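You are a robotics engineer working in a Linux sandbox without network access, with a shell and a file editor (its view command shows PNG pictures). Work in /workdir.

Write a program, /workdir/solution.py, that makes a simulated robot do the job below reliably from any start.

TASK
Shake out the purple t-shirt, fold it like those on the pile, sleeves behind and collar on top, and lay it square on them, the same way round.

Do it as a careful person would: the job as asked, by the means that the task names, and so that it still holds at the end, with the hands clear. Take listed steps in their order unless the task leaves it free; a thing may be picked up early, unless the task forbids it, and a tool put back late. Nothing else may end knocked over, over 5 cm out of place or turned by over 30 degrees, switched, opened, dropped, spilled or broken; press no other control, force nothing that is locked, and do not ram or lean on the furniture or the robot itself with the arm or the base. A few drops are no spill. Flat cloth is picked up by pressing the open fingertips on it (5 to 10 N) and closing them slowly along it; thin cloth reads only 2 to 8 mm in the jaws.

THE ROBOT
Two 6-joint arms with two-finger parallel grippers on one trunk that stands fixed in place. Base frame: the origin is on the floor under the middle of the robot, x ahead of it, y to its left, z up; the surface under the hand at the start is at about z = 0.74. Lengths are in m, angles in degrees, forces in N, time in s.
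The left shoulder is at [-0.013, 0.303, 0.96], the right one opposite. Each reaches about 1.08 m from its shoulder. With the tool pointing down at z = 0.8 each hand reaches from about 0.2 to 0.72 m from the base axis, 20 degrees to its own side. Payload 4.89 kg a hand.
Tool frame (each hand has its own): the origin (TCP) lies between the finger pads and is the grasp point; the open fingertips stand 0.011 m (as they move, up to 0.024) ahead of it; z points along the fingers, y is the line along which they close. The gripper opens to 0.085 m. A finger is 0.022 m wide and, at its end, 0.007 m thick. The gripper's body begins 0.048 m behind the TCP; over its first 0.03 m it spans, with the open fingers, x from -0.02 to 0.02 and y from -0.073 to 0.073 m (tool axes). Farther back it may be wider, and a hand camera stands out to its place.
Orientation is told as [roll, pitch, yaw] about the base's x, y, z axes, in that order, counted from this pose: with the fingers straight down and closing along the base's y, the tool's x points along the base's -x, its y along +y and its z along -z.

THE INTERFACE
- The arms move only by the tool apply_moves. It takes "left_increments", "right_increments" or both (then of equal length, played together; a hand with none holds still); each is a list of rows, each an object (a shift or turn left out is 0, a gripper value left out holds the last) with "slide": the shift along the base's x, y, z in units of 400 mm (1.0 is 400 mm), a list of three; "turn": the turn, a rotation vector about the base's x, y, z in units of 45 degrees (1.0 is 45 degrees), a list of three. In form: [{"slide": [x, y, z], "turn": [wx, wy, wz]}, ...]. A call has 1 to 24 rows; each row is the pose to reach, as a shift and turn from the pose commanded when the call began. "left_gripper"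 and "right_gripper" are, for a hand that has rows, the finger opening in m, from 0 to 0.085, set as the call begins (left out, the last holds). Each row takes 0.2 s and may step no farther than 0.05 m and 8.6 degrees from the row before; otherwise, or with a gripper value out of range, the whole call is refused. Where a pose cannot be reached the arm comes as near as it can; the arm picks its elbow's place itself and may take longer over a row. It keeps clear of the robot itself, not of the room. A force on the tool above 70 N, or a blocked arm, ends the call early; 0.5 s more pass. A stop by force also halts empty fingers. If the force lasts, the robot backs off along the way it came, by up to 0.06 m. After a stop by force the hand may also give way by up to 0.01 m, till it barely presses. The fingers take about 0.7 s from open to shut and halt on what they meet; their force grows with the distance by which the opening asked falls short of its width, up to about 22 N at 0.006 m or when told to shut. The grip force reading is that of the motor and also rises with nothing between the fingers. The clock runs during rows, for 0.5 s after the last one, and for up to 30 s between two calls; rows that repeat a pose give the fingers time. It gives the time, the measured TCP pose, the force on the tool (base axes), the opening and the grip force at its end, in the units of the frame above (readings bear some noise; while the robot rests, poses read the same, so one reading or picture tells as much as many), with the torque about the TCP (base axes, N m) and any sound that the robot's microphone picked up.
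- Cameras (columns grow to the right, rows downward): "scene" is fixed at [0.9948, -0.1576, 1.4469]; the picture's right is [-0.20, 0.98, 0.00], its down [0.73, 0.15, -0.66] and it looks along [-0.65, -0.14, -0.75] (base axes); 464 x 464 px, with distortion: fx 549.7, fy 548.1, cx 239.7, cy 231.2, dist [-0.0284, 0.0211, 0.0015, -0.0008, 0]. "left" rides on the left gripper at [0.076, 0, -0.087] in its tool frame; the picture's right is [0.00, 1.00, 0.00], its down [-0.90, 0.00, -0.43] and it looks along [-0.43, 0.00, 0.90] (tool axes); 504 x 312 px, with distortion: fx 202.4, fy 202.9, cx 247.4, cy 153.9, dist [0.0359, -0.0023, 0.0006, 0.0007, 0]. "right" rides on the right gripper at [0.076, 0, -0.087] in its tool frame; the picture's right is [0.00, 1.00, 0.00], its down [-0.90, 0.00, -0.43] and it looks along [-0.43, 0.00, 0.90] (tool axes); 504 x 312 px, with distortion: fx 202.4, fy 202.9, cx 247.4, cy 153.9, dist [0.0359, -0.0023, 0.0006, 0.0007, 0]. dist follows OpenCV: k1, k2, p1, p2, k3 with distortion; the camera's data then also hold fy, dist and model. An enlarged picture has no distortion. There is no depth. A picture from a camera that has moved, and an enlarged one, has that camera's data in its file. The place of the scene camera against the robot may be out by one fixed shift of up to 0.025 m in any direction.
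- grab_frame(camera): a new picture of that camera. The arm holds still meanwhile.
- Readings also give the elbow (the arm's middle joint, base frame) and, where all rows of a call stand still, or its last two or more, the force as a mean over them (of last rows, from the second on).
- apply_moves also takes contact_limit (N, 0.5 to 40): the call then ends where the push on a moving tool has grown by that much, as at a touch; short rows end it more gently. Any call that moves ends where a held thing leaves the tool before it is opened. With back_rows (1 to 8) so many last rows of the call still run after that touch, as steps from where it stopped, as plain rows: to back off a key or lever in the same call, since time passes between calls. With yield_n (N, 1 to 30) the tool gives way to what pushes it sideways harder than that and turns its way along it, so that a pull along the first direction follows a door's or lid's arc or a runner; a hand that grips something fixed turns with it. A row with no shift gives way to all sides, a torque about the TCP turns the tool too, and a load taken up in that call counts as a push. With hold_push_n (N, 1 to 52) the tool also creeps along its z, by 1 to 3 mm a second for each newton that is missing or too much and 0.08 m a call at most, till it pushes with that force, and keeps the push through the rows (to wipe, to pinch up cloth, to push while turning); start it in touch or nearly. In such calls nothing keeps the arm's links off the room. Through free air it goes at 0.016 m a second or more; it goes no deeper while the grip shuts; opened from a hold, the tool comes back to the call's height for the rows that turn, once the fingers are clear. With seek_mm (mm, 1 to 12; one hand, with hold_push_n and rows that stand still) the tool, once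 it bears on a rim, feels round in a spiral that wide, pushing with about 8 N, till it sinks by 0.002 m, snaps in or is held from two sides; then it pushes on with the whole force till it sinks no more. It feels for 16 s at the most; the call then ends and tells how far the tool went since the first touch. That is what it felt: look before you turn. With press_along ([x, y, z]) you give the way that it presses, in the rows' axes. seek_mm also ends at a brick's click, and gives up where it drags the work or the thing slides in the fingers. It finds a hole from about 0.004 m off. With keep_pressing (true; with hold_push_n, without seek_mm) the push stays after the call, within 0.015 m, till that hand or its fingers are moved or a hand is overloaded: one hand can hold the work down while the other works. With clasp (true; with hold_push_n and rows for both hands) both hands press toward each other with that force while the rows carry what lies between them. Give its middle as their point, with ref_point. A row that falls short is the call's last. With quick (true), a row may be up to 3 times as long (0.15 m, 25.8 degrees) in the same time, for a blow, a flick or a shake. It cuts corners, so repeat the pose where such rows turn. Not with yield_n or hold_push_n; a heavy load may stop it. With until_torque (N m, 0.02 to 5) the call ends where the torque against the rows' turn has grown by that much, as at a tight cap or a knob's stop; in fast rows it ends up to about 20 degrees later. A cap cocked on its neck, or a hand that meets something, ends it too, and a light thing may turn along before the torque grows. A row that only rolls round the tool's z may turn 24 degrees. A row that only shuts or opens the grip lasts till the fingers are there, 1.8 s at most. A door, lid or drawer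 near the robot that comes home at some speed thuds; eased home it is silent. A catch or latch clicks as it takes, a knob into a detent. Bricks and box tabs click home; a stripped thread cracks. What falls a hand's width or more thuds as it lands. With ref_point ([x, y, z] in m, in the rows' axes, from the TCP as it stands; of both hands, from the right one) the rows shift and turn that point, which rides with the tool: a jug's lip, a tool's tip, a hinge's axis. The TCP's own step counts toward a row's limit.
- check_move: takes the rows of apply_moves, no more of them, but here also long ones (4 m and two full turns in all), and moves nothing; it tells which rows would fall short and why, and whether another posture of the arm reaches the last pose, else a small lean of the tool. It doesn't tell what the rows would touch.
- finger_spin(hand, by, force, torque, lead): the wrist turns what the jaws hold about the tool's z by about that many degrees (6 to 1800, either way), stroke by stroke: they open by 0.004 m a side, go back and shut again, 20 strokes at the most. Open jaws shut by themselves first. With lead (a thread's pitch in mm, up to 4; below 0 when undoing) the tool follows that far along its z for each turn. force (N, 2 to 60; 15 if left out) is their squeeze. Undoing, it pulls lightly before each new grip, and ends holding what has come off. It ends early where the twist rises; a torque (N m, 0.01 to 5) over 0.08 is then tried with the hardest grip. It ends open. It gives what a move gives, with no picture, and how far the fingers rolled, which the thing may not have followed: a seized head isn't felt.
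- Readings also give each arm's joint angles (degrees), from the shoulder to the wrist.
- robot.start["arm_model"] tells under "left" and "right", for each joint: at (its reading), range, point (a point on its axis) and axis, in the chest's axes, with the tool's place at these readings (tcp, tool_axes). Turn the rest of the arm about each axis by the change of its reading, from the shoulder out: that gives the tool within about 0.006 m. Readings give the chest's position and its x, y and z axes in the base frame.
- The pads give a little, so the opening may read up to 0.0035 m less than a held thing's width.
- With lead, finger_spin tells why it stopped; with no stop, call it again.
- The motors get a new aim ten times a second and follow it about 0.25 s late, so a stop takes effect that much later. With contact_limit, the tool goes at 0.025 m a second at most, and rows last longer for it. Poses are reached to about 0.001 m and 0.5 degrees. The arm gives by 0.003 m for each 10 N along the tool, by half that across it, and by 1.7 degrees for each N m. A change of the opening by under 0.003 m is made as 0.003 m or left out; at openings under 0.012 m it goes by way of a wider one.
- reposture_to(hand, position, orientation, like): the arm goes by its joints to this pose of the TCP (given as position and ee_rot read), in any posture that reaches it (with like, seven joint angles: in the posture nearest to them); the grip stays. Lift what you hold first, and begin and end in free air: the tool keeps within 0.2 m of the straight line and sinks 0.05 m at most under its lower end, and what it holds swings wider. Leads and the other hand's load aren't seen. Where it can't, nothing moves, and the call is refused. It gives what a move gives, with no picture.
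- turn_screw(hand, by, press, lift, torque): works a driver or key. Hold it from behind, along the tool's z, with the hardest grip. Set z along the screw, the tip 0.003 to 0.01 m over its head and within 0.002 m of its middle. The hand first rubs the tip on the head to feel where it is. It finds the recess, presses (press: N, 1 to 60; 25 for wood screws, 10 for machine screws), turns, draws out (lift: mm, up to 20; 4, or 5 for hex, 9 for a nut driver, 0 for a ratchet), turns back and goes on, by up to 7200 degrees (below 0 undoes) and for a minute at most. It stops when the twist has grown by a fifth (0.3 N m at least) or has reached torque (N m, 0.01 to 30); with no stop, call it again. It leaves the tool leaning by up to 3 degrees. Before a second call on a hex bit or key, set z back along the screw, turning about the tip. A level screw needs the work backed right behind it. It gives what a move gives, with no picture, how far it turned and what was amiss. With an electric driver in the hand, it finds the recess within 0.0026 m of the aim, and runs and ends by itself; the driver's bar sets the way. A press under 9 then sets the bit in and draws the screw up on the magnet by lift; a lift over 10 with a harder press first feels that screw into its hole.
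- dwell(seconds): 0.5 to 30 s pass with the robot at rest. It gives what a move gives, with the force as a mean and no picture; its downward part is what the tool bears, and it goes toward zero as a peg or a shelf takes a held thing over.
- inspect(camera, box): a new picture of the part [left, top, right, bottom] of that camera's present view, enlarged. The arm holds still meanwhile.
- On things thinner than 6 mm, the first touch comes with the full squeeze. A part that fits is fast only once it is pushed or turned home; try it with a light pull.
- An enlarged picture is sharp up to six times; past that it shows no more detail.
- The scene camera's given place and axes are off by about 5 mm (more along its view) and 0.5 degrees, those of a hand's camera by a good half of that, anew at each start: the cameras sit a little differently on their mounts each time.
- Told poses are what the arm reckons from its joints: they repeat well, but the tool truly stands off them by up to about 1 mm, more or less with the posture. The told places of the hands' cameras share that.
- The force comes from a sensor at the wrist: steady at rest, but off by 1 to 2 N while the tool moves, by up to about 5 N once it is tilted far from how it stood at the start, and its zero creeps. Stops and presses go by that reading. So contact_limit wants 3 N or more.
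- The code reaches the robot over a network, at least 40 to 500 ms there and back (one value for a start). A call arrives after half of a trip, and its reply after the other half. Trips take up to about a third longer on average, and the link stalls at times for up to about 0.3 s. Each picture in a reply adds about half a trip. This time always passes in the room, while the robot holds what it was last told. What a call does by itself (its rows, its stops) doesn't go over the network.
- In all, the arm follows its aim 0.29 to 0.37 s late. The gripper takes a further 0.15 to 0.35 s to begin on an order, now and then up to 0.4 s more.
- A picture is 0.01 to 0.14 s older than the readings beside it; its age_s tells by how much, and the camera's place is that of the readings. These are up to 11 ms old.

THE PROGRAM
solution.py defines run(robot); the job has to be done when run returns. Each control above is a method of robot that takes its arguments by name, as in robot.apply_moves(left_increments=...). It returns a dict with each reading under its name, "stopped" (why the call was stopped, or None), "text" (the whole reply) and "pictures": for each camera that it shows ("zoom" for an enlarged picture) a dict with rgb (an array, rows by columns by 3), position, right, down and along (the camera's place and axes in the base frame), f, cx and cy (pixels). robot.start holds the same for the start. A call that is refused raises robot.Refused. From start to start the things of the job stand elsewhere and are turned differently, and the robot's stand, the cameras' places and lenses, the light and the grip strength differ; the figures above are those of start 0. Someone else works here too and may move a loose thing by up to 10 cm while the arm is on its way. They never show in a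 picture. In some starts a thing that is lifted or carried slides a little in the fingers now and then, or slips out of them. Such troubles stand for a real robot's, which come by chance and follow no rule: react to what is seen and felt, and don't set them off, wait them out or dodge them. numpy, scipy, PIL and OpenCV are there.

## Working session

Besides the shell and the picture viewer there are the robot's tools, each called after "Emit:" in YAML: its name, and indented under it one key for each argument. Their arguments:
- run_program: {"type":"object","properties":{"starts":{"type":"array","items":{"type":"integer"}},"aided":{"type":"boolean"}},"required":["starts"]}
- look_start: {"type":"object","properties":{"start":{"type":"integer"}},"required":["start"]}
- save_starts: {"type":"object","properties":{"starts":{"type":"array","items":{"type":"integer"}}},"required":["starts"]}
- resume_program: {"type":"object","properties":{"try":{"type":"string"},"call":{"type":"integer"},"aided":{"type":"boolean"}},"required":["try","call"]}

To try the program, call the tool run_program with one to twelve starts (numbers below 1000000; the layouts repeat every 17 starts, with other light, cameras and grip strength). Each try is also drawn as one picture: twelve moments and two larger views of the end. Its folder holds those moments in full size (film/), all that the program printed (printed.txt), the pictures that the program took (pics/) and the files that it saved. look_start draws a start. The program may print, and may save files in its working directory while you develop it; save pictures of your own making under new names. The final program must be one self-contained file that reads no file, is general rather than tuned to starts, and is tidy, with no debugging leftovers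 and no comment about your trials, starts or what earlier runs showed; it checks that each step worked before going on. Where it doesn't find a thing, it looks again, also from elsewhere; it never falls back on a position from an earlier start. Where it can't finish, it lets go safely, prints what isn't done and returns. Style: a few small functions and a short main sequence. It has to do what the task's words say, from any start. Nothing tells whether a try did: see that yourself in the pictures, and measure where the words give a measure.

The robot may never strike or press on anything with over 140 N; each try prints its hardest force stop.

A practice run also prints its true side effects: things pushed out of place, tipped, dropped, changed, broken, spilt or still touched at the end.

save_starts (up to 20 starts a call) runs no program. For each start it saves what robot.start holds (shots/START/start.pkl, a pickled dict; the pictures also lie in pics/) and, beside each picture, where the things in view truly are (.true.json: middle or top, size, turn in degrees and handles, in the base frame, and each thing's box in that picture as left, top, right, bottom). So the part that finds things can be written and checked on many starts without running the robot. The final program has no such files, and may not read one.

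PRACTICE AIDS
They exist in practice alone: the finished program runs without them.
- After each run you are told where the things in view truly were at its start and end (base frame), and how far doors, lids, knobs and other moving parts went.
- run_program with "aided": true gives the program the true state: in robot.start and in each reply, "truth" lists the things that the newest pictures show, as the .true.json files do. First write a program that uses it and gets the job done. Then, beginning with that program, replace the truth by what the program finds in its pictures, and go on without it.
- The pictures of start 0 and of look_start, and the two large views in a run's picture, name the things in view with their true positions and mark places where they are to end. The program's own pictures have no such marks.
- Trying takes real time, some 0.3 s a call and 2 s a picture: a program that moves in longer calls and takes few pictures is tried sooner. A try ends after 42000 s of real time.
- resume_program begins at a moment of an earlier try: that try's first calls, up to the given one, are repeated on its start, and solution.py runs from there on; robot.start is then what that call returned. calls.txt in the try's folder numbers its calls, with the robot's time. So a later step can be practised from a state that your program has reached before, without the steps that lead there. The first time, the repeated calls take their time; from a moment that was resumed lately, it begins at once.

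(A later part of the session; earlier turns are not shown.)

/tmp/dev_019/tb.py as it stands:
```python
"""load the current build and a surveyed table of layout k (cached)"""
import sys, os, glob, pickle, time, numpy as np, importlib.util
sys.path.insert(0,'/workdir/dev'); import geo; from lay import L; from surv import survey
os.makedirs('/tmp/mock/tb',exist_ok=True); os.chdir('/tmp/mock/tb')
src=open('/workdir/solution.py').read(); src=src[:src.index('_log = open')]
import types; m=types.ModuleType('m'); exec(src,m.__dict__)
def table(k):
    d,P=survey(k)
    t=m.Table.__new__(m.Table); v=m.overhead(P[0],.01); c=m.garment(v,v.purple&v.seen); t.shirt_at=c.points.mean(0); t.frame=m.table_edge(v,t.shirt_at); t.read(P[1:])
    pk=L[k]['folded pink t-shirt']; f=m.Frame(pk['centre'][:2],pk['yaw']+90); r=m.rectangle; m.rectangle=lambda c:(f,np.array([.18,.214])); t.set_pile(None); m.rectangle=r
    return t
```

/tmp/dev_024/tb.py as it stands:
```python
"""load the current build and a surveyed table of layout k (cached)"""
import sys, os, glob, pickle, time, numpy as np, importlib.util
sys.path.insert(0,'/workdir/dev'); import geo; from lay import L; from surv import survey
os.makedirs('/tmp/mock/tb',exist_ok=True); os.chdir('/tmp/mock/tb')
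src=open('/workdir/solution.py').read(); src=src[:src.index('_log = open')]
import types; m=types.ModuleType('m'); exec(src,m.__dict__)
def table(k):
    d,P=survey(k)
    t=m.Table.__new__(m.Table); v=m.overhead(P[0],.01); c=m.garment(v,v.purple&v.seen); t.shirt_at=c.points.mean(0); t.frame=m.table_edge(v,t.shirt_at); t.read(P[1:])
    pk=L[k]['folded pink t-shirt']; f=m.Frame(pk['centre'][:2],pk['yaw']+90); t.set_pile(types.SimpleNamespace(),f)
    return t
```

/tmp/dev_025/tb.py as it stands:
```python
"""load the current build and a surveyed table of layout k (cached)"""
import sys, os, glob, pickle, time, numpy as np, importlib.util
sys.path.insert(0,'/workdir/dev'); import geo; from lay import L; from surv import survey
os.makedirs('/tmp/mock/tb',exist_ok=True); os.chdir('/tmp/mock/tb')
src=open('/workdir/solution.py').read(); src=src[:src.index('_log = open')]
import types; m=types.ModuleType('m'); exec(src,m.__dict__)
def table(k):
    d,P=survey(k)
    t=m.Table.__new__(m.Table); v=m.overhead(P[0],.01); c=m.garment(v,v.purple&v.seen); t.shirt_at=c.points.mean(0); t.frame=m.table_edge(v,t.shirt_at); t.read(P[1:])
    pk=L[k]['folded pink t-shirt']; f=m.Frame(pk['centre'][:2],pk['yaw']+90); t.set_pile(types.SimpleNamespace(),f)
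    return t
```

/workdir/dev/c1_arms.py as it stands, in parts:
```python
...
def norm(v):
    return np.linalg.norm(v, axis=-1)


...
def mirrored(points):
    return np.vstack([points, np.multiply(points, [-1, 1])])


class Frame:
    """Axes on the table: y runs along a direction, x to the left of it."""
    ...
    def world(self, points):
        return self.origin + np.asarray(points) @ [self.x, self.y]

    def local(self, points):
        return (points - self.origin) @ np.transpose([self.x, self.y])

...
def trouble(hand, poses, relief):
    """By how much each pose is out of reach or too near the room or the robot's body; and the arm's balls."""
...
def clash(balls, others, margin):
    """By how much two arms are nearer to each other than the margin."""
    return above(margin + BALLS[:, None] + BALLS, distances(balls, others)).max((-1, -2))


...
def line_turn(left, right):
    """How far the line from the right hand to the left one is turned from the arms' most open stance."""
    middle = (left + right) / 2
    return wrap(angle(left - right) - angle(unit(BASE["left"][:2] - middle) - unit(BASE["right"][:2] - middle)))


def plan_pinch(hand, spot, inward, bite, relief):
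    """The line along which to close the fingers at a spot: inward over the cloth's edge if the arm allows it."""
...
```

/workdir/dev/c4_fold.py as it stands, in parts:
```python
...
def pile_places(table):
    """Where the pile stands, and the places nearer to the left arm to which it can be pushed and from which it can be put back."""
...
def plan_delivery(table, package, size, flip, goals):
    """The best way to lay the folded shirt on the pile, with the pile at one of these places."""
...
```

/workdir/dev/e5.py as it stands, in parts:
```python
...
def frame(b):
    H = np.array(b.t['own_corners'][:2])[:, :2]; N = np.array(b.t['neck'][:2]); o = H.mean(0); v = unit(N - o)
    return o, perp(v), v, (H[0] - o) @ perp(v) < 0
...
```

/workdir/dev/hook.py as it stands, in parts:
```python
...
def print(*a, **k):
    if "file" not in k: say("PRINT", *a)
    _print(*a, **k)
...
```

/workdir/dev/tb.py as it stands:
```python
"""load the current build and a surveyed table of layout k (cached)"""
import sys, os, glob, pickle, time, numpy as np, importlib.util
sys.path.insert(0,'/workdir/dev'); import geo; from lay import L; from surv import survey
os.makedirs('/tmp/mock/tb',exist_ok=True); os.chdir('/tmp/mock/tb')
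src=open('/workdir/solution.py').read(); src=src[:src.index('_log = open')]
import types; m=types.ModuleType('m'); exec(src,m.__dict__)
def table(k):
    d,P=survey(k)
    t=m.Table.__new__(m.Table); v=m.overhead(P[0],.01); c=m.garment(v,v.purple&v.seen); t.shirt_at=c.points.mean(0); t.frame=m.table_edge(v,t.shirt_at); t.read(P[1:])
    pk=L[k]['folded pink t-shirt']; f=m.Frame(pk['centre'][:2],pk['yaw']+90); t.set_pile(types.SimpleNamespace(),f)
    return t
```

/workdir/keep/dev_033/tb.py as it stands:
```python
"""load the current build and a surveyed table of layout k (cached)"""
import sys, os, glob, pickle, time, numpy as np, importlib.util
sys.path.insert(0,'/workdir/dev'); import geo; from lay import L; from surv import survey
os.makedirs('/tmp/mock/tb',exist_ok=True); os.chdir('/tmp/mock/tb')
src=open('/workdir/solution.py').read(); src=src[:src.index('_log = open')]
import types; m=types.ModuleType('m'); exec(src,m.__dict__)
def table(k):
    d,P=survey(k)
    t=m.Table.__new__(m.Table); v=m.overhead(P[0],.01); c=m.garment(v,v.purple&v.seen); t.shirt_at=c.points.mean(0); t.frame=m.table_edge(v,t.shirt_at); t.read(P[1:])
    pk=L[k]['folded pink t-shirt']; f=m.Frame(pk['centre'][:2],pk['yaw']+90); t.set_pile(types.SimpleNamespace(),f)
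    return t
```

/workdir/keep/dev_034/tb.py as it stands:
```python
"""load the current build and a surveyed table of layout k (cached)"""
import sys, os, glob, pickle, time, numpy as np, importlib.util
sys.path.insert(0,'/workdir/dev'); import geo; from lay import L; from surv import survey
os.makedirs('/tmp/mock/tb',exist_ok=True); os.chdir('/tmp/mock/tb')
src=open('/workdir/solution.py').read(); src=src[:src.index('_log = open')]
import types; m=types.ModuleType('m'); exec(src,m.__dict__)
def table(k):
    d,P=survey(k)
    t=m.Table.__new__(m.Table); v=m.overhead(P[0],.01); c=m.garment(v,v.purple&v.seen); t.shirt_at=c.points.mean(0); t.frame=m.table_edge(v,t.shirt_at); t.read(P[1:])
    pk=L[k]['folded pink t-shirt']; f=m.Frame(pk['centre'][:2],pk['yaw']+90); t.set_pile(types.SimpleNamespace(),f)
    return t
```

View /workdir/v/a.png

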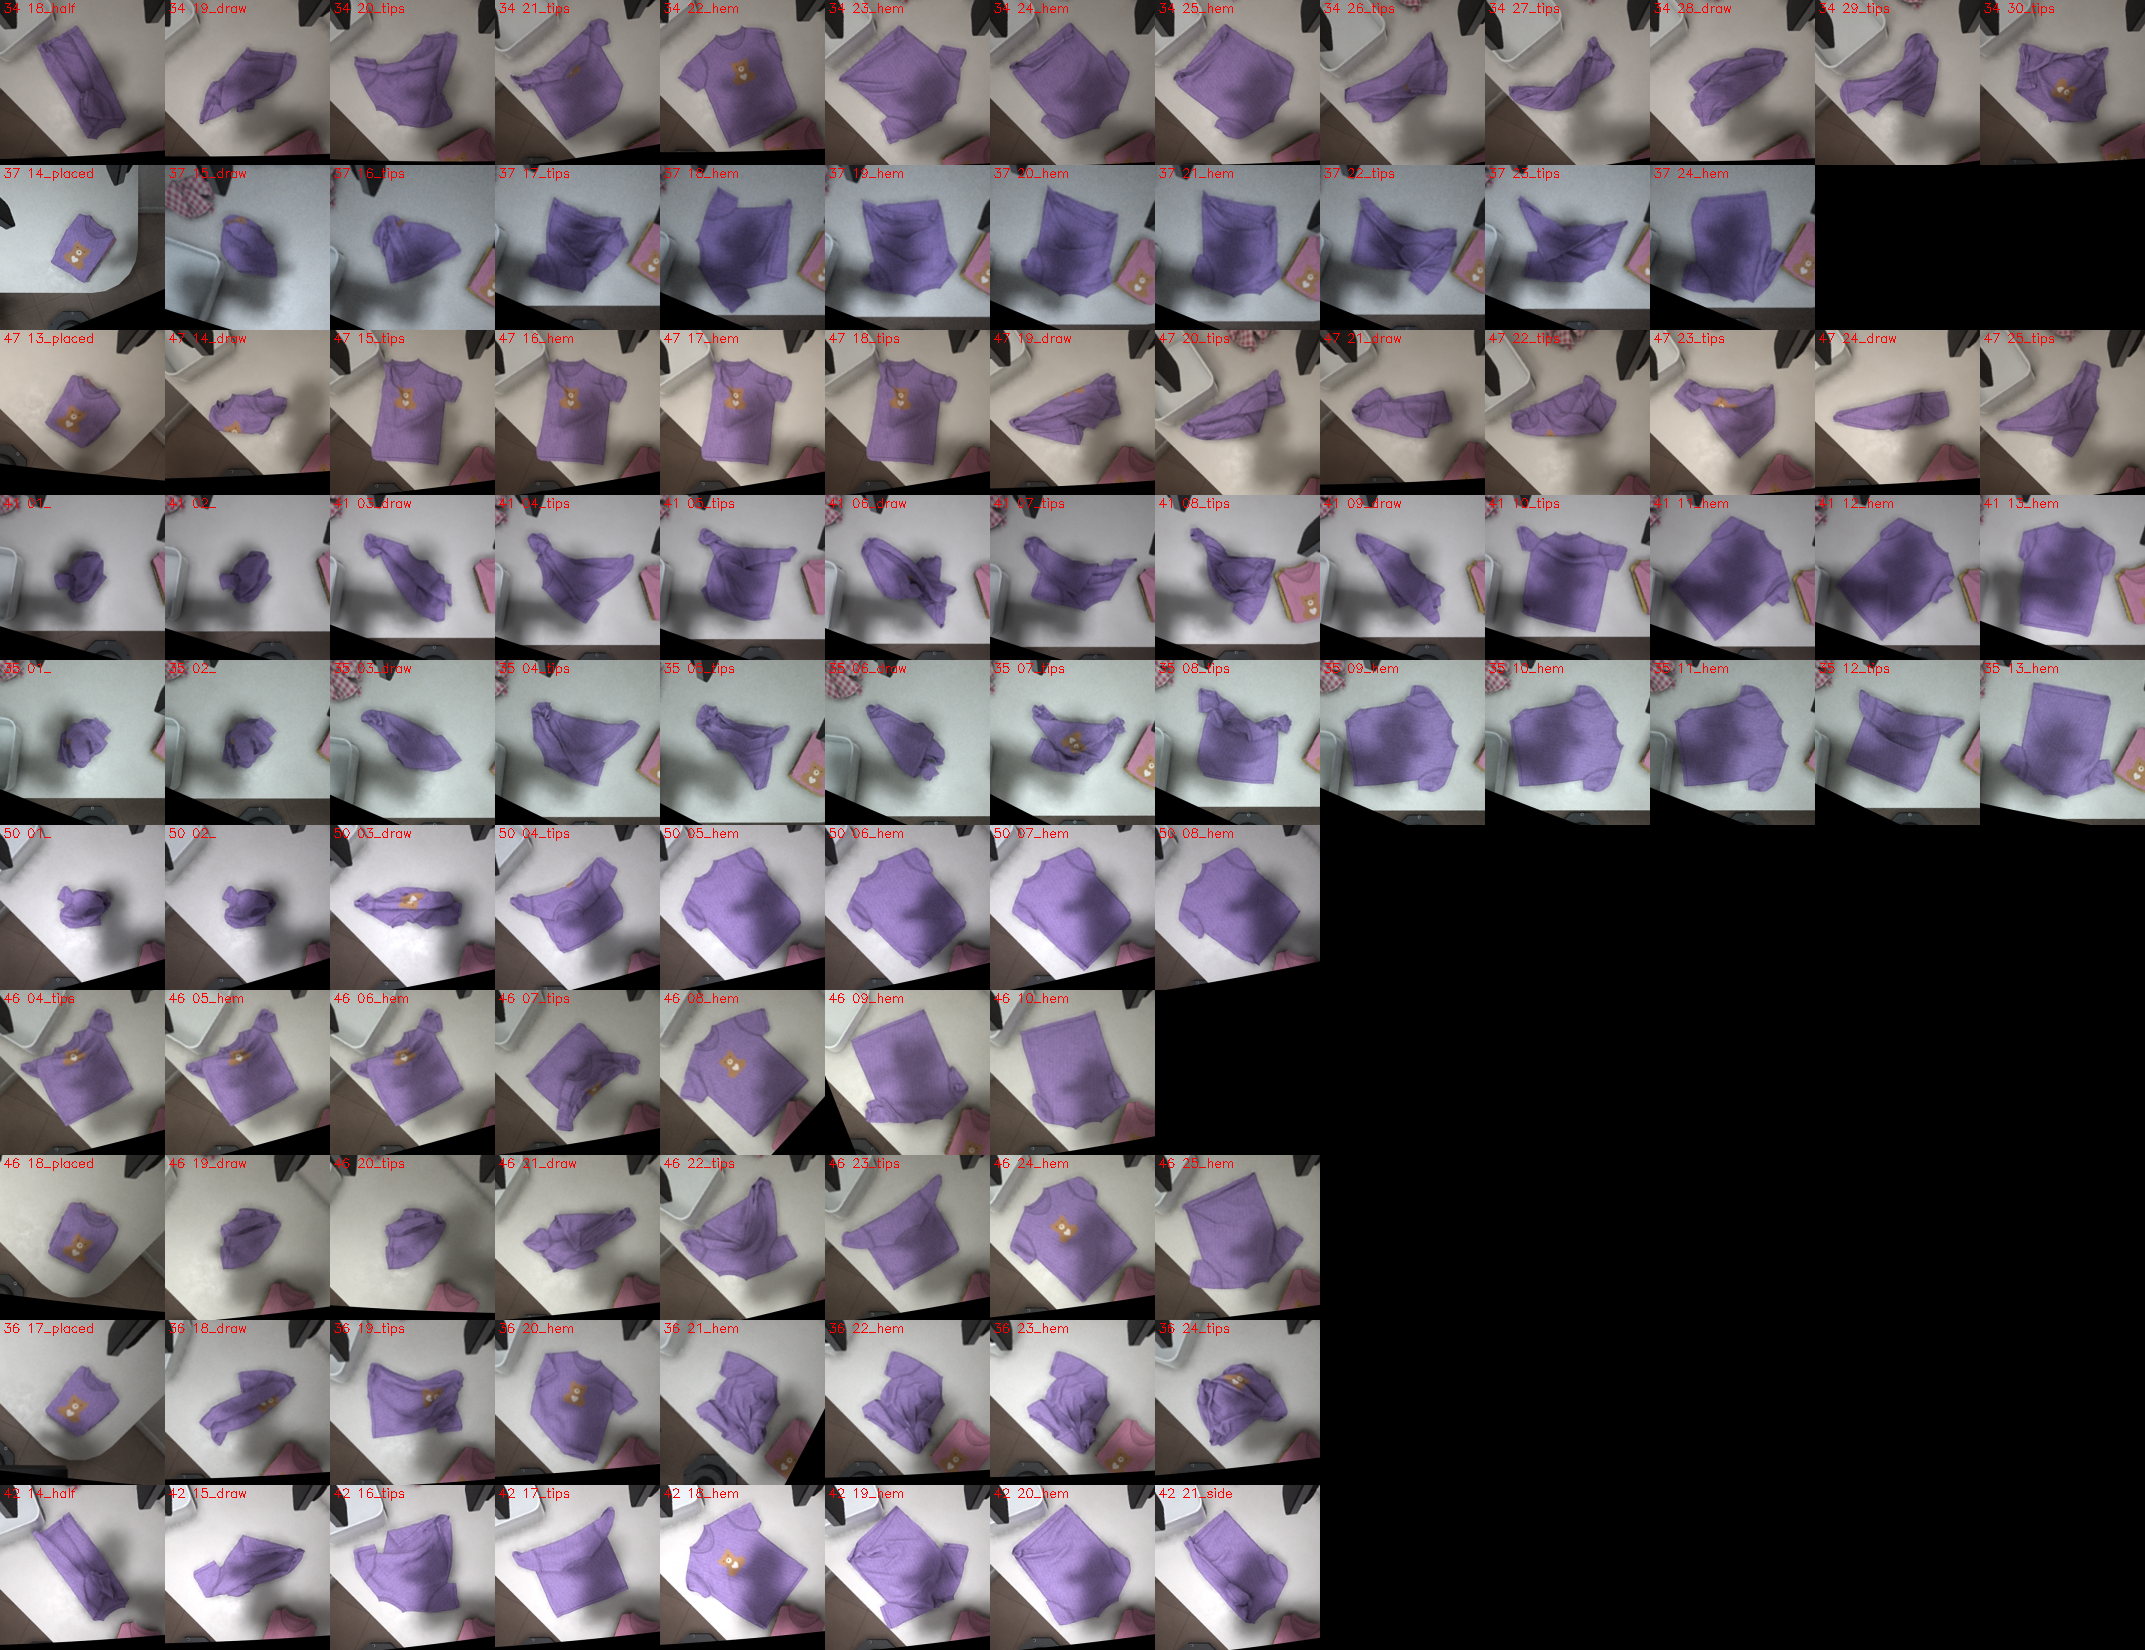

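```bash
cd /workdir/dev; cat > t_h3.py <<'E'
from tb import *
def dbg(t,pk,size,goals):
    orig=m.plan_paths; out=[]
    def pp(c,w,r):
        P=orig(c,w,r); s=''
        for h,p in P.items():
            own=m.trouble(h,p.poses,r)[0]; o=[q for k,q in P.items() if k!=h][0]
            s+=f"\n    {h} cost {round(p.cost)} own {(own*1000).round().astype(int).tolist()} clash {(1000*m.clash(p.balls,o.balls,.035)).round().astype(int).tolist()} lean {m.norm(p.poses[:,3:5]).round().astype(int).tolist()}"
        out.append((max(p.trouble for p in P.values()),s)); return P
    m.plan_paths=pp; p=m.plan_delivery(t,pk,size,False,goals); m.plan_paths=orig
    print(p and round(p.cost),len(out),[round(o[0],3) for o in out]); out and print(min(out)[1])
t=table(9); G=m.pile_places(t)
for pk,size in ((m.Frame([.656,-.236],254),[.183,.206]),(m.Frame([.661,-.217],259.4),[.195,.222]),(m.Frame([.704,-.204],274),[.188,.203]),(m.Frame([.687,-.183],267.4),[.196,.23])):
    size=np.array(size); print(t.frame.local(pk.origin).round(2))
    C=pk.world(m.mirrored([[size[0]/2-.022,.019-size[1]/2]]))
    print([(h,round(m.plan_pinch(h,c,pk.y,.05,t.relief).cost),t.frame.local(c).round(3).tolist()) for h in m.SIDE for c in C], m.line_turn(*C))
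    dbg(t,pk,size,G)
E
python3 t_h3.py
```

```text
[0.05 0.14]
[('left', 0, [0.16, 0.157]), ('left', 0, [0.093, 0.035]), ('right', 0, [0.16, 0.157]), ('right', 0, [0.093, 0.035])] -96.12807389846284
489 11 [np.float64(0.065), np.float64(0.035), np.float64(0.011), np.float64(0.0), np.float64(0.0), np.float64(0.0), np.float64(0.007), np.float64(0.0), np.float64(0.0), np.float64(0.0), np.float64(0.001)]

    left cost 105 own [0, 0, 0, 0, 0, 0, 0, 0, 0, 0, 0, 0, 0] clash [0, 0, 0, 0, 0, 0, 0, 0, 0, 0, 0, 0, 0] lean [0, 7, 17, 21, 27, 32, 38, 38, 34, 24, 24, 34, 38]
    right cost 103 own [0, 0, 0, 0, 0, 0, 0, 0, 0, 0, 0, 0, 0] clash [0, 0, 0, 0, 0, 0, 0, 0, 0, 0, 0, 0, 0] lean [30, 32, 24, 17, 7, 0, 0, 7, 15, 22, 22, 17, 17]
[0.07 0.13]
[('left', 0, [0.189, 0.137]), ('left', 200, [0.104, 0.013]), ('right', 0, [0.189, 0.137]), ('right', 200, [0.104, 0.013])] -92.55388450502119
None 0 []
[0.11 0.15]
[('left', 0, [0.218, 0.133]), ('left', 0, [0.11, 0.039]), ('right', 0, [0.218, 0.133]), ('right', 0, [0.11, 0.039])] -78.36386068323404
447 11 [np.float64(0.064), np.float64(0.034), np.float64(0.007), np.float64(0.0), np.float64(0.0), np.float64(0.0), np.float64(0.006), np.float64(0.0), np.float64(0.0), np.float64(0.0), np.float64(0.0)]

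    left cost 116 own [0, 0, 0, 0, 0, 0, 0, 0, 0, 0, 0, 0, 0] clash [0, 0, 0, 0, 0, 0, 0, 0, 0, 0, 0, 0, 0] lean [8, 8, 17, 21, 24, 27, 34, 37, 32, 27, 34, 31, 22]
    right cost 97 own [0, 0, 0, 0, 0, 0, 0, 0, 0, 0, 0, 0, 0] clash [0, 0, 0, 0, 0, 0, 0, 0, 0, 0, 0, 0, 0] lean [30, 24, 21, 17, 8, 8, 8, 8, 15, 17, 11, 8, 11]
[0.11 0.12]
[('left', 3, [0.235, 0.113]), ('left', 200, [0.132, 0.001]), ('right', 3, [0.235, 0.113]), ('right', 200, [0.132, 0.001])] -87.11533964179057
None 0 []
```

```bash
cd /workdir; python3 - <<'E'
import re,glob
for f in sorted(glob.glob('runs/03[1-4]_*/log.txt')):
    s=''
    for l in open(f):
        l=l.split('{')[0]
        m=re.match(r'\s*[\d.]+ (draw_out|lay_by_tips|lay_by_hem|fold_sides) call',l)
        if m: s+=' '+dict(draw_out='D',lay_by_tips='T',lay_by_hem='H',fold_sides='|FOLD|')[m[1]]; k=m[1]
        if re.search(r'  plan .* None cpu',l) and k!='fold_sides': s+='x'
        if '  pinch False' in l and k!='fold_sides': s+='p'
        if '  see purple' in l: em=int(l.split('emblem')[1].split()[0])
        m=re.search(r'  hem .*\) ([\d.]+)',l)
        if m and float(m[1])<.009: s+='^' if em>20 else '_'
        m=re.search(r'  flat .*\[([\d.]+), ([\d.]+)\]$',l.strip())
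        if m: s+=f'({m[2][2:]})'
    print(f[5:16],s)
E
```

```text
Traceback (most recent call last):
  File "<stdin>", line 8, in <module>
NameError: name 'k' is not defined
```

```bash
cd /workdir; ls; ls dev; wc -l dev/c*.py dev/hook.py; cat dev/c1_arms.py
```

```text
__pycache__
dev
keep
pics
runs
shots
solution.py
start0
v
b.py
c1_arms.py
c2_see.py
c3_spread.py
c4_fold.py
col.py
e1.py
e2.py
e3.py
e4.py
e5.py
e6.py
e7.py
fitc.py
fitc2.py
fitc3.py
fitc4.py
geo.py
heaps.py
hook.py
lay.py
lib0.py
lib1.py
lib2.py
line.sh
mk.py
mk5.py
mkx.py
mock0.py
mock1.py
mock2.py
mocks.sh
ov.py
ov2.py
seq.py
surv.py
t_corn.py
t_f.py
t_f2.py
t_face.py
t_flat.py
t_h2.py
t_h3.py
t_half.py
t_hang.py
t_hem.py
t_map.py
t_own.py
t_p.py
t_pl.py
t_place.py
t_reach.py
t_rel.py
t_stage.py
t_survey.py
t_tub.py
t_wall.py
t_why.py
t_why2.py
t_why3.py
t_why4.py
tb.py
tile.py
tops.py
vs.py
ws.py
wx.py
x1.py
x2.py
x3.py
x4.py
x5.py
x6.py
xp.py
xx.py
  411 dev/c1_arms.py
  197 dev/c2_see.py
  256 dev/c3_spread.py
  330 dev/c4_fold.py
   11 dev/col.py
  117 dev/hook.py
 1322 total
"""Shakes out the purple t-shirt, folds it like those on the pile and lays it on them.

Points are (x, y) in the base frame and heights count from the table top. A hand's pose is
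[x, y, height, lean x, lean y, yaw] of its fingertips; the lean is the way its top is tipped.
"""
import itertools
import re
from types import SimpleNamespace

import cv2
import numpy as np
from scipy import ndimage, optimize
from scipy.spatial.transform import Rotation

TABLE = 0.74
TIP = 0.023
TRAVEL_HEIGHT = 0.16
SIDE = {"left": 1, "right": -1}
BASE = {hand: np.array([0.06, 0.42 * side, 0.96 - TABLE]) for hand, side in SIDE.items()}
PARK = {hand: np.array([0.44, 0.44 * side, 0.30, 0, 0, 0]) for hand, side in SIDE.items()}
DOWN = np.diag([-1.0, 1.0, -1.0])
CELL = 0.002
GRID = np.stack(np.meshgrid(np.arange(0, 1.4, CELL), np.arange(-1.1, 1.0, CELL), indexing="ij"), -1)
RANDOM = np.random.default_rng(0)

PILE_HEIGHT, PILE_SIZE = 0.042, np.array([0.189, 0.229])
HALF_WIDTH, LENGTH = 0.161, 0.446
LAST_START, LAST_LAY = 850, 1150


class Unfinished(Exception):
    """The job cannot go on."""


class Spoiled(Unfinished):
    """The shirt has to be shaken out anew."""


# ---------------------------------------------------------------- plane geometry

def norm(v):
    return np.linalg.norm(v, axis=-1)


def unit(v):
    return v / (norm(v)[..., None] + 1e-12)


def angle(v):
    return np.degrees(np.arctan2(v[..., 1], v[..., 0]))


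def heading(degrees):
    return np.stack([np.cos(np.radians(degrees)), np.sin(np.radians(degrees))], -1)


def left_of(v):
    return np.stack([-v[..., 1], v[..., 0]], -1)


def wrap(degrees, period=360):
    return (degrees + period / 2) % period - period / 2


def above(value, limit):
    return np.maximum(value - limit, 0)


def at(image, points):
    """Values of an image over GRID at these points."""
    index = np.rint((points[..., :2] - GRID[0, 0]) / CELL).astype(int)
    return image[index[..., 0].clip(0, image.shape[0] - 1), index[..., 1].clip(0, image.shape[1] - 1)]


def level(relief, point):
    """The height of what cloth at this point lies on: the table or the pile."""
    return PILE_HEIGHT * (at(relief, point) == PILE_HEIGHT)


def mirrored(points):
    return np.vstack([points, np.multiply(points, [-1, 1])])


class Frame:
    """Axes on the table: y runs along a direction, x to the left of it."""

    def __init__(self, origin, degrees):
        self.origin, self.angle = np.asarray(origin, float), float(degrees)
        self.y = heading(self.angle)
        self.x = left_of(self.y)

    def world(self, points):
        return self.origin + np.asarray(points) @ [self.x, self.y]

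    def local(self, points):
        return (points - self.origin) @ np.transpose([self.x, self.y])

    def shifted(self, point):
        return Frame(self.world(point), self.angle)


# ---------------------------------------------------------------- a model of the arms

BALLS = np.array([35, 50, 50, 55, 40, 60, 60, 50, 50, 60, 60, 60, 60, 60, 90, 90, 68, 68, 68, 85, 85]) / 1000
OWN_ARM_GAP = np.array([0.15, 0.17, 0.18, 0.19, 0.15, 0.19, 0.15])
HULL = np.array([[a * x, b * y, z] for a in (1, -1) for b in (1, -1)
                 for x, y, z in ((0.012, 0.035, -0.035), (0.02, 0.06, -0.07), (0.04, 0.04, -0.12))]
                + [[0.10, y, z] for y in (0.025, -0.025) for z in (-0.095, -0.13)])
LEANS = np.array([p for p in itertools.product(np.arange(-67.5, 68, 7.5), repeat=2) if np.hypot(*p) <= 70])
LEAN_CHANGE = norm(LEANS[:, None] - LEANS) ** 2 / 60


def tool_axes(poses):
    poses = np.atleast_2d(poses)
    lean = Rotation.from_rotvec(np.c_[-poses[:, 4], poses[:, 3], np.zeros(len(poses))], degrees=True)
    return (lean * Rotation.from_euler("z", poses[:, 5:], degrees=True)).as_matrix() @ DOWN


def arm_at(hand, poses):
    """Centres of the BALLS that cover the arm, how far it is stretched, and its last joint's angle."""
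    poses, side, base = np.atleast_2d(poses), SIDE[hand], BASE[hand]
    axes, tip = tool_axes(poses), poses[:, :3]
    x, z = axes[:, :, 0], axes[:, :, 2]
    wrist3 = tip - (TIP + 0.242) * z
    swing = angle(wrist3 - base) + side * np.degrees(np.arcsin(np.minimum(0.134 / norm((wrist3 - base)[:, :2]), 1)))
    across = np.c_[-left_of(heading(swing)), np.zeros(len(poses))]
    link = unit(np.cross(across, z))
    wrist2 = wrist3 - 0.1 * link
    wrist1 = wrist2 - 0.134 * side * across
    span, ahead = norm(wrist1 - base), unit(wrist1 - base)
    foot = np.clip((0.425 ** 2 - 0.392 ** 2 + span ** 2) / (2 * span), 0, 0.425)[:, None]
    elbow = base + foot * ahead + np.sqrt(0.425 ** 2 - foot ** 2) * np.cross(across, ahead)
    balls = [tip - k * z for k in (0.04, 0.09, 0.145, 0.205)] + [tip - 0.11 * z + 0.076 * x, wrist3, wrist2]
    balls += [wrist3 - 0.035 * z, wrist2 - 0.035 * link, (wrist1 + wrist2) / 2]
    balls += [wrist1 + k * (elbow - wrist1) for k in np.linspace(0, 1, 5)]
    balls += [elbow + k * (base - elbow) + 0.138 * side * across for k in np.linspace(0, 1, 5)] + [base + 0 * tip]
    roll = np.degrees(np.arctan2((np.cross(x, link) * z).sum(1), -(x * link).sum(1)))
    rough = swing - poses[:, 5]
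    return np.stack(balls, 1), span, rough + wrap(roll - rough)


def distances(a, b):
    return np.sqrt(above((a ** 2).sum(-1)[..., None] + (b ** 2).sum(-1)[..., None, :] - 2 * a @ b.swapaxes(-1, -2), 0))


def cramping(balls):
    """By how much the hand is too near to its own upper arm."""
    return above(OWN_ARM_GAP, distances(balls[:, :7], balls[:, 16:]).min(2)).max(1)


def trouble(hand, poses, relief):
    """By how much each pose is out of reach or too near the room or the robot's body; and the arm's balls."""
    shape, poses = poses.shape[:-1], poses.reshape(-1, 6)
    balls, span, roll = arm_at(hand, poses)
    hull = poses[:, None, :3] + HULL @ tool_axes(poses).swapaxes(1, 2)
    total = above(span, 0.80) + above(abs(roll), 166) / 500 + above(at(relief, poses), poses[:, 2])
    total += above(at(relief, hull) + 0.012, hull[..., 2]).max(1)
    total += above(at(relief, balls[:, 5:11]) + 0.08, balls[:, 5:11, 2]).max(1)
    total += above(0.15, norm(balls[:, :11, :2])).max(1) + cramping(balls)
    return total.reshape(shape), balls.reshape(*shape, -1, 3)


def clash(balls, others, margin):
    """By how much two arms are nearer to each other than the margin."""
    return above(margin + BALLS[:, None] + BALLS, distances(balls, others)).max((-1, -2))


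def within_reach(hand, poses):
    poses = np.array(poses, float)
    balls, span, _ = arm_at(hand, poses)
    outward = 2 * above(cramping(balls), 0.008) - 1.2 * above(span, 0.807)
    poses[:, :2] += outward[:, None] * unit(poses[:, :2] - BASE[hand][:2])
    return poses


def rows_between(start, end, step, turn):
    change = end - start
    count = np.ceil(max(norm(change[:, :3]).max() / step, norm(change[:, 3:]).max() / turn, 1))
    return list(np.linspace(start, end, int(count) + 1)[1:])


def plan_travel(start, goal, relief):
    """A route of poses for both hands that keeps them high and the arms apart, and how tight it gets."""
    def raised(poses):
        return np.maximum(poses, [-np.inf, -np.inf, TRAVEL_HEIGHT, -np.inf, -np.inf, -np.inf])

    def rated(stations):
        route = np.array([start, raised(start), *raised(stations), raised(goal), goal])
        rows = np.vstack([rows_between(a, b, 0.04, 8) for a, b in zip(route, route[1:])])
        (left, left_balls), (right, right_balls) = (trouble(hand, rows[:, i], relief) for i, hand in enumerate(SIDE))
        tight = clash(left_balls, right_balls, 0.08)
        cost = len(rows) + 1e4 * np.sum(tight ** 2 + left ** 2 + right ** 2) + np.sum(above(norm(stations[..., 3:5]), 45) ** 2)
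        return SimpleNamespace(route=route, tight=tight.max(), cost=cost,
                               clear=tight.max() <= max(tight[0], tight[-1], 0.02) and max(left + right) < 0.03)

    best = rated(np.empty((0, 2, 6)))
    if not best.clear:
        stops = np.array([start, list(PARK.values()), goal])
        orders = [[0, 0, 0], [0, 0, 1], [0, 1, 1], [1, 1, 1], [0, 1, 2], [1, 1, 2], [1, 2, 2], [2, 2, 2]]
        routes = [rated(np.stack([stops[a, 0], stops[b, 1]], 1)) for a in orders for b in orders]
        best = min(routes + [rated(np.linspace(start, goal, 5)[1:-1])], key=lambda option: option.cost)
        for _ in range(0 if best.clear else 250):
            change = RANDOM.normal(size=(3, 2, 6)) * [0.06, 0.06, 0.06, 12, 12, 20] * (RANDOM.random((3, 2, 1)) < 0.3)
            best = min(best, rated(best.route[2:-2] + change), key=lambda option: option.cost)
    return best


def lean_choices(hand, closing, way, relief):
    """All poses along a way of [x, y, height, wished lean, turn], by [way round, waypoint, lean], with their cost."""
    swing = angle(way[0, :2] - BASE[hand][:2])
    yaws = swing + wrap(closing + np.array([-90, 90]) - swing)
    poses = np.tile(way[:, None], (2, 1, len(LEANS), 1))
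    poses[..., 3:5] = (LEANS @ np.stack([heading(yaws), heading(yaws + 90)], 1))[:, None]
    poses[..., 5] += yaws[:, None, None]
    bad, balls = trouble(hand, poses, relief)
    cost = norm(poses[..., 3:5] - way[:, None, 3:5]) ** 2 / 60
    cost[:, 0] += np.where(LEANS[:, 1] == 0, 0.02 * abs(yaws - swing)[:, None], np.inf)
    return SimpleNamespace(poses=poses, bad=bad, balls=balls, cost=cost)


def smoothest(choices, others):
    """The path through the choices that changes its lean least and keeps clear of the other arm's balls."""
    bad = choices.bad + sum(clash(choices.balls, balls[:, None], 0.035) for balls in others)
    cost = choices.cost + 6000 * bad
    total, links = cost[:, 0], []
    for row in cost.swapaxes(0, 1)[1:]:
        step = total[:, None] + LEAN_CHANGE
        links.append(step.argmin(2))
        total = step.min(2) + row
    way_round, *leans = np.unravel_index(total.argmin(), total.shape)
    for link in links[::-1]:
        leans.insert(0, link[way_round, leans[0]])
    index = way_round, np.arange(len(leans)), leans
    return SimpleNamespace(cost=total.min(), poses=choices.poses[index], balls=choices.balls[index], trouble=bad[index].max())


def plan_paths(closings, ways, relief):
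    """Paths for one hand or both, each planned in turn round the other."""
    choices = {hand: lean_choices(hand, closings[hand], np.array(way, float), relief) for hand, way in ways.items()}
    parked = [arm_at(hand, PARK[hand])[0] for hand in SIDE if hand not in ways]
    paths = {}
    for hand in list(ways) * (2 * len(ways) - 1):
        paths[hand] = smoothest(choices[hand], parked + [path.balls for other, path in paths.items() if other != hand])
    return paths


def waypoint(point, height, lean=(0, 0), turn=0):
    return [*point, height, *lean, turn]


def line_turn(left, right):
    """How far the line from the right hand to the left one is turned from the arms' most open stance."""
    middle = (left + right) / 2
    return wrap(angle(left - right) - angle(unit(BASE["left"][:2] - middle) - unit(BASE["right"][:2] - middle)))


def plan_pinch(hand, spot, inward, bite, relief):
    """The line along which to close the fingers at a spot: inward over the cloth's edge if the arm allows it."""
    turns = np.array([0, 20, -20, 40, -40, 65, -65, 90])
    leans = np.unique(LEANS)
    costs = []
    for closing in angle(inward) + turns:
        yaw = wrap(closing - 90 - angle(spot - BASE[hand][:2]), 180) + angle(spot - BASE[hand][:2])
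        poses = np.array([waypoint(spot, level(relief, spot), lean * heading(y), y)
                          for y in (yaw, yaw - 180, yaw + 180) for lean in leans])
        costs.append((6000 * trouble(hand, poses, relief)[0] + norm(poses[:, 3:5]) ** 2 / 200).min())
    cost, askew = min(zip(costs + abs(turns) / 4, turns))
    cost += 200 * (at(relief, spot - inward * bite / 2) < 0)
    shift = heading(angle(inward) + askew) * np.cos(np.radians(askew)) * bite / 2
    return SimpleNamespace(closing=angle(inward) + askew, askew=askew, spot=spot, shift=shift, held=spot + shift, cost=cost)


def plan_carry(spots, routes, relief, bite=0.04):
    """The best way to pinch at spots [(point, inward)] and follow one of routes(pinches), or None."""
    best = None
    for hands in itertools.permutations(SIDE, len(spots)):
        pinches = {hand: plan_pinch(hand, *spot, bite, relief) for hand, spot in zip(hands, spots)}
        crossed = len(hands) == 2 and abs(line_turn(pinches["left"].spot, pinches["right"].spot)) > 105
        if crossed or max(pinch.cost for pinch in pinches.values()) > 120:
            continue
        for extra, ways, *note in routes(pinches):
            if best and extra > best.cost:
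                break
            ways = {hand: [waypoint(pinch.spot, level(relief, pinch.spot)), *way] for (hand, pinch), way in zip(pinches.items(), ways)}
            paths = plan_paths({hand: pinch.closing for hand, pinch in pinches.items()}, ways, relief)
            cost = extra + sum(paths[hand].cost + pinches[hand].cost for hand in hands)
            if max(path.trouble for path in paths.values()) < 0.012 and (best is None or cost < best.cost):
                best = SimpleNamespace(cost=cost, pinches=pinches, bite=bite, note=note,
                                       paths={hand: path.poses for hand, path in paths.items()})
    return best


# ---------------------------------------------------------------- moving the arms

class Arms:
    def __init__(self, robot):
        self.robot, self.reading, self.relief = robot, robot.start, np.zeros((1, 1))
        self.yaw = {hand: robot.start[hand + "_ee_rot"][2] for hand in SIDE}

    def pose(self, hand):
        axes = Rotation.from_euler("xyz", self.reading[hand + "_ee_rot"], degrees=True).as_matrix() @ DOWN
        tip = self.reading[hand + "_position"] + TIP * axes[:, 2] - [0, 0, TABLE]
        lean = -unit(axes[:2, 2]) * np.degrees(np.arccos(np.clip(-axes[2, 2], -1, 1)))
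        yaw = angle((tool_axes(np.r_[tip, lean, 0])[0] @ DOWN).T @ axes[:, 1]) - 90
        return np.r_[tip, lean, self.yaw[hand] + wrap(yaw - self.yaw[hand])]

    def holding(self, hands):
        return all(0.0008 < self.reading[hand + "_gripper_width"] < 0.028 for hand in hands)

    def play(self, rows, opening=None, **options):
        """One call with rows of poses, the first being the present one; gives the number of rows that ran."""
        for hand, poses in rows.items():
            axes = tool_axes(poses)
            tcp = poses[:, :3] - TIP * axes[:, :, 2]
            turns = Rotation.from_matrix(axes @ axes[0].T).as_rotvec(degrees=True) / 45
            options[hand + "_increments"] = [{"slide": slide.tolist(), "turn": turn.tolist()}
                                             for slide, turn in zip((tcp[1:] - tcp[0]) / 0.4, turns[1:])]
            if opening is not None:
                options[hand + "_gripper"] = opening
        self.reading = self.robot.apply_moves(**options)
        short = re.search(r"(?:as the arm can:|stopped in) row (\d+)", self.reading["text"])
        done = min(int(short[1]), len(poses) - 1) if short else len(poses) - 1
        self.yaw.update({hand: poses[done, 5] for hand, poses in rows.items()})
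        return done

    def go(self, paths, step=0.045, wait=0, settle=1, **options):
        """Moves the hands together through their paths' poses; tells whether nothing stopped them."""
        goals = np.array([within_reach(hand, path) for hand, path in paths.items()]).swapaxes(0, 1)
        goals, turn = list(goals) + [goals[-1]] * settle, 20 if options.get("quick") else 7
        for _ in range(8):
            rows, reached = [np.array([self.pose(hand) for hand in paths])] * (1 + wait), []
            for goal in goals:
                rows += rows_between(rows[-1], goal, step, turn)
                reached.append(len(rows) - 1)
            done = self.play(dict(zip(paths, np.swapaxes(rows[:25], 0, 1))), **options)
            skipped = done < len(rows[1:25])
            goals, wait = [goal for goal, row in zip(goals, reached) if row > done][skipped and done not in reached:], 0
            if self.reading["stopped"] or not goals:
                break
        return not self.reading["stopped"]

    def miss(self, goals):
        return max(norm(self.pose(hand)[:3] - goal[:3]) for hand, goal in goals.items())

    def travel(self, goals, opening=None):
        """Takes empty hands to their goals; a hand without a goal parks."""
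        goals = {hand: within_reach(hand, [goal])[0] for hand, goal in goals.items()}
        for attempt in range(4):
            ends = {**PARK, **(goals if attempt != 2 else {})}
            way = plan_travel(np.array([self.pose(hand) for hand in SIDE]), np.array(list(ends.values())), self.relief)
            pace = dict(step=0.11, quick=True) if way.tight < 0.03 and attempt == 0 else dict(step=0.04)
            self.go(dict(zip(SIDE, way.route[1:].swapaxes(0, 1))), opening=opening, **pace)
            if self.miss({**PARK, **goals}) < 0.03 and (not goals or self.miss(goals) < 0.01):
                return True
        return False

    def press(self, poses, opening, thickness, force):
        """Sets the open fingertips down on cloth that lies up to this high; tells whether they bear on it."""
        def over(height):
            return {hand: pose + [0, 0, height + 0.011 * np.sin(np.radians(norm(pose[3:5]))), 0, 0, 0] for hand, pose in poses.items()}

        if not self.travel(over(0.115), opening):
            return False
        unloaded = {hand: self.reading[hand + "_ft_force"][2] for hand in poses}
        self.go({hand: [pose] for hand, pose in over(thickness + 0.006).items()}, step=0.03, settle=0)
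        for _ in range(4):
            self.go({hand: [self.pose(hand)] for hand in poses}, settle=2 + int(thickness / 0.006),
                    hold_push_n=force, press_along=[0, 0, -1])
            if all(self.reading[hand + "_ft_force"][2] - unloaded[hand] > 0.45 * force for hand in poses):
                return True
        return False

    def pinch(self, plan, thickness, force):
        """Presses, then sweeps the outer finger over the cloth's edge to the inner one."""
        if not self.press({hand: path[0] for hand, path in plan.paths.items()}, plan.bite, thickness, force):
            return False
        paths = {hand: self.pose(hand) + np.outer([0.5, 1], np.r_[pinch.shift, 0, 0, 0, 0])
                 for hand, pinch in plan.pinches.items()}
        self.go(paths, wait=1, opening=0, hold_push_n=force, press_along=[0, 0, -1])
        return self.holding(paths)

    def release(self, plan, stroke):
        """Opens the fingers and rises, first stroking the pinched fold flat along their closing line."""
        self.go({hand: [self.pose(hand)] for hand in plan.paths}, settle=0, opening=plan.bite)
        paths = {}
        for hand, path in plan.paths.items():
            along = heading(plan.pinches[hand].closing + path[-1, 5] - path[0, 5])
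            rises = 0.004 + 0.03 * np.sin(np.radians(norm(path[-1, 3:5]))), 0.095
            paths[hand] = self.pose(hand) + [np.r_[stroke * along, rise, 0, 0, 0] for rise in rises]
        self.go(paths, step=0.03, settle=0)

    def carry(self, plan, thickness=0.0, force=7, stroke=0.0, shake_at=None, slow_from=None):
        """Pinches, follows the plan and lets go; tells whether the cloth was held all the way."""
        def follow(index, **options):
            return self.go({hand: path[index] for hand, path in plan.paths.items()}, **options)

        if plan is None:
            return False
        held = self.pinch(plan, thickness, force)
        if held and shake_at:
            held = (follow(slice(1, shake_at + 1), settle=0)
                    and follow(shake_at + np.array([1, 1, 0, 0, 1, 1, 0, 0]), step=0.14, settle=0, quick=True)
                    and follow(slice(shake_at + 2, None), wait=5))
        elif held and slow_from:
            held = follow(slice(1, slow_from), step=0.035) and follow(slice(slow_from, None), step=0.02, wait=2)
        elif held:
            held = follow(slice(1, None), step=0.035)
        if not held and max(self.pose(hand)[2] for hand in plan.paths) > 0.17:
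            follow(slice(-2, None))
        self.release(plan, stroke * held)
        return held
```

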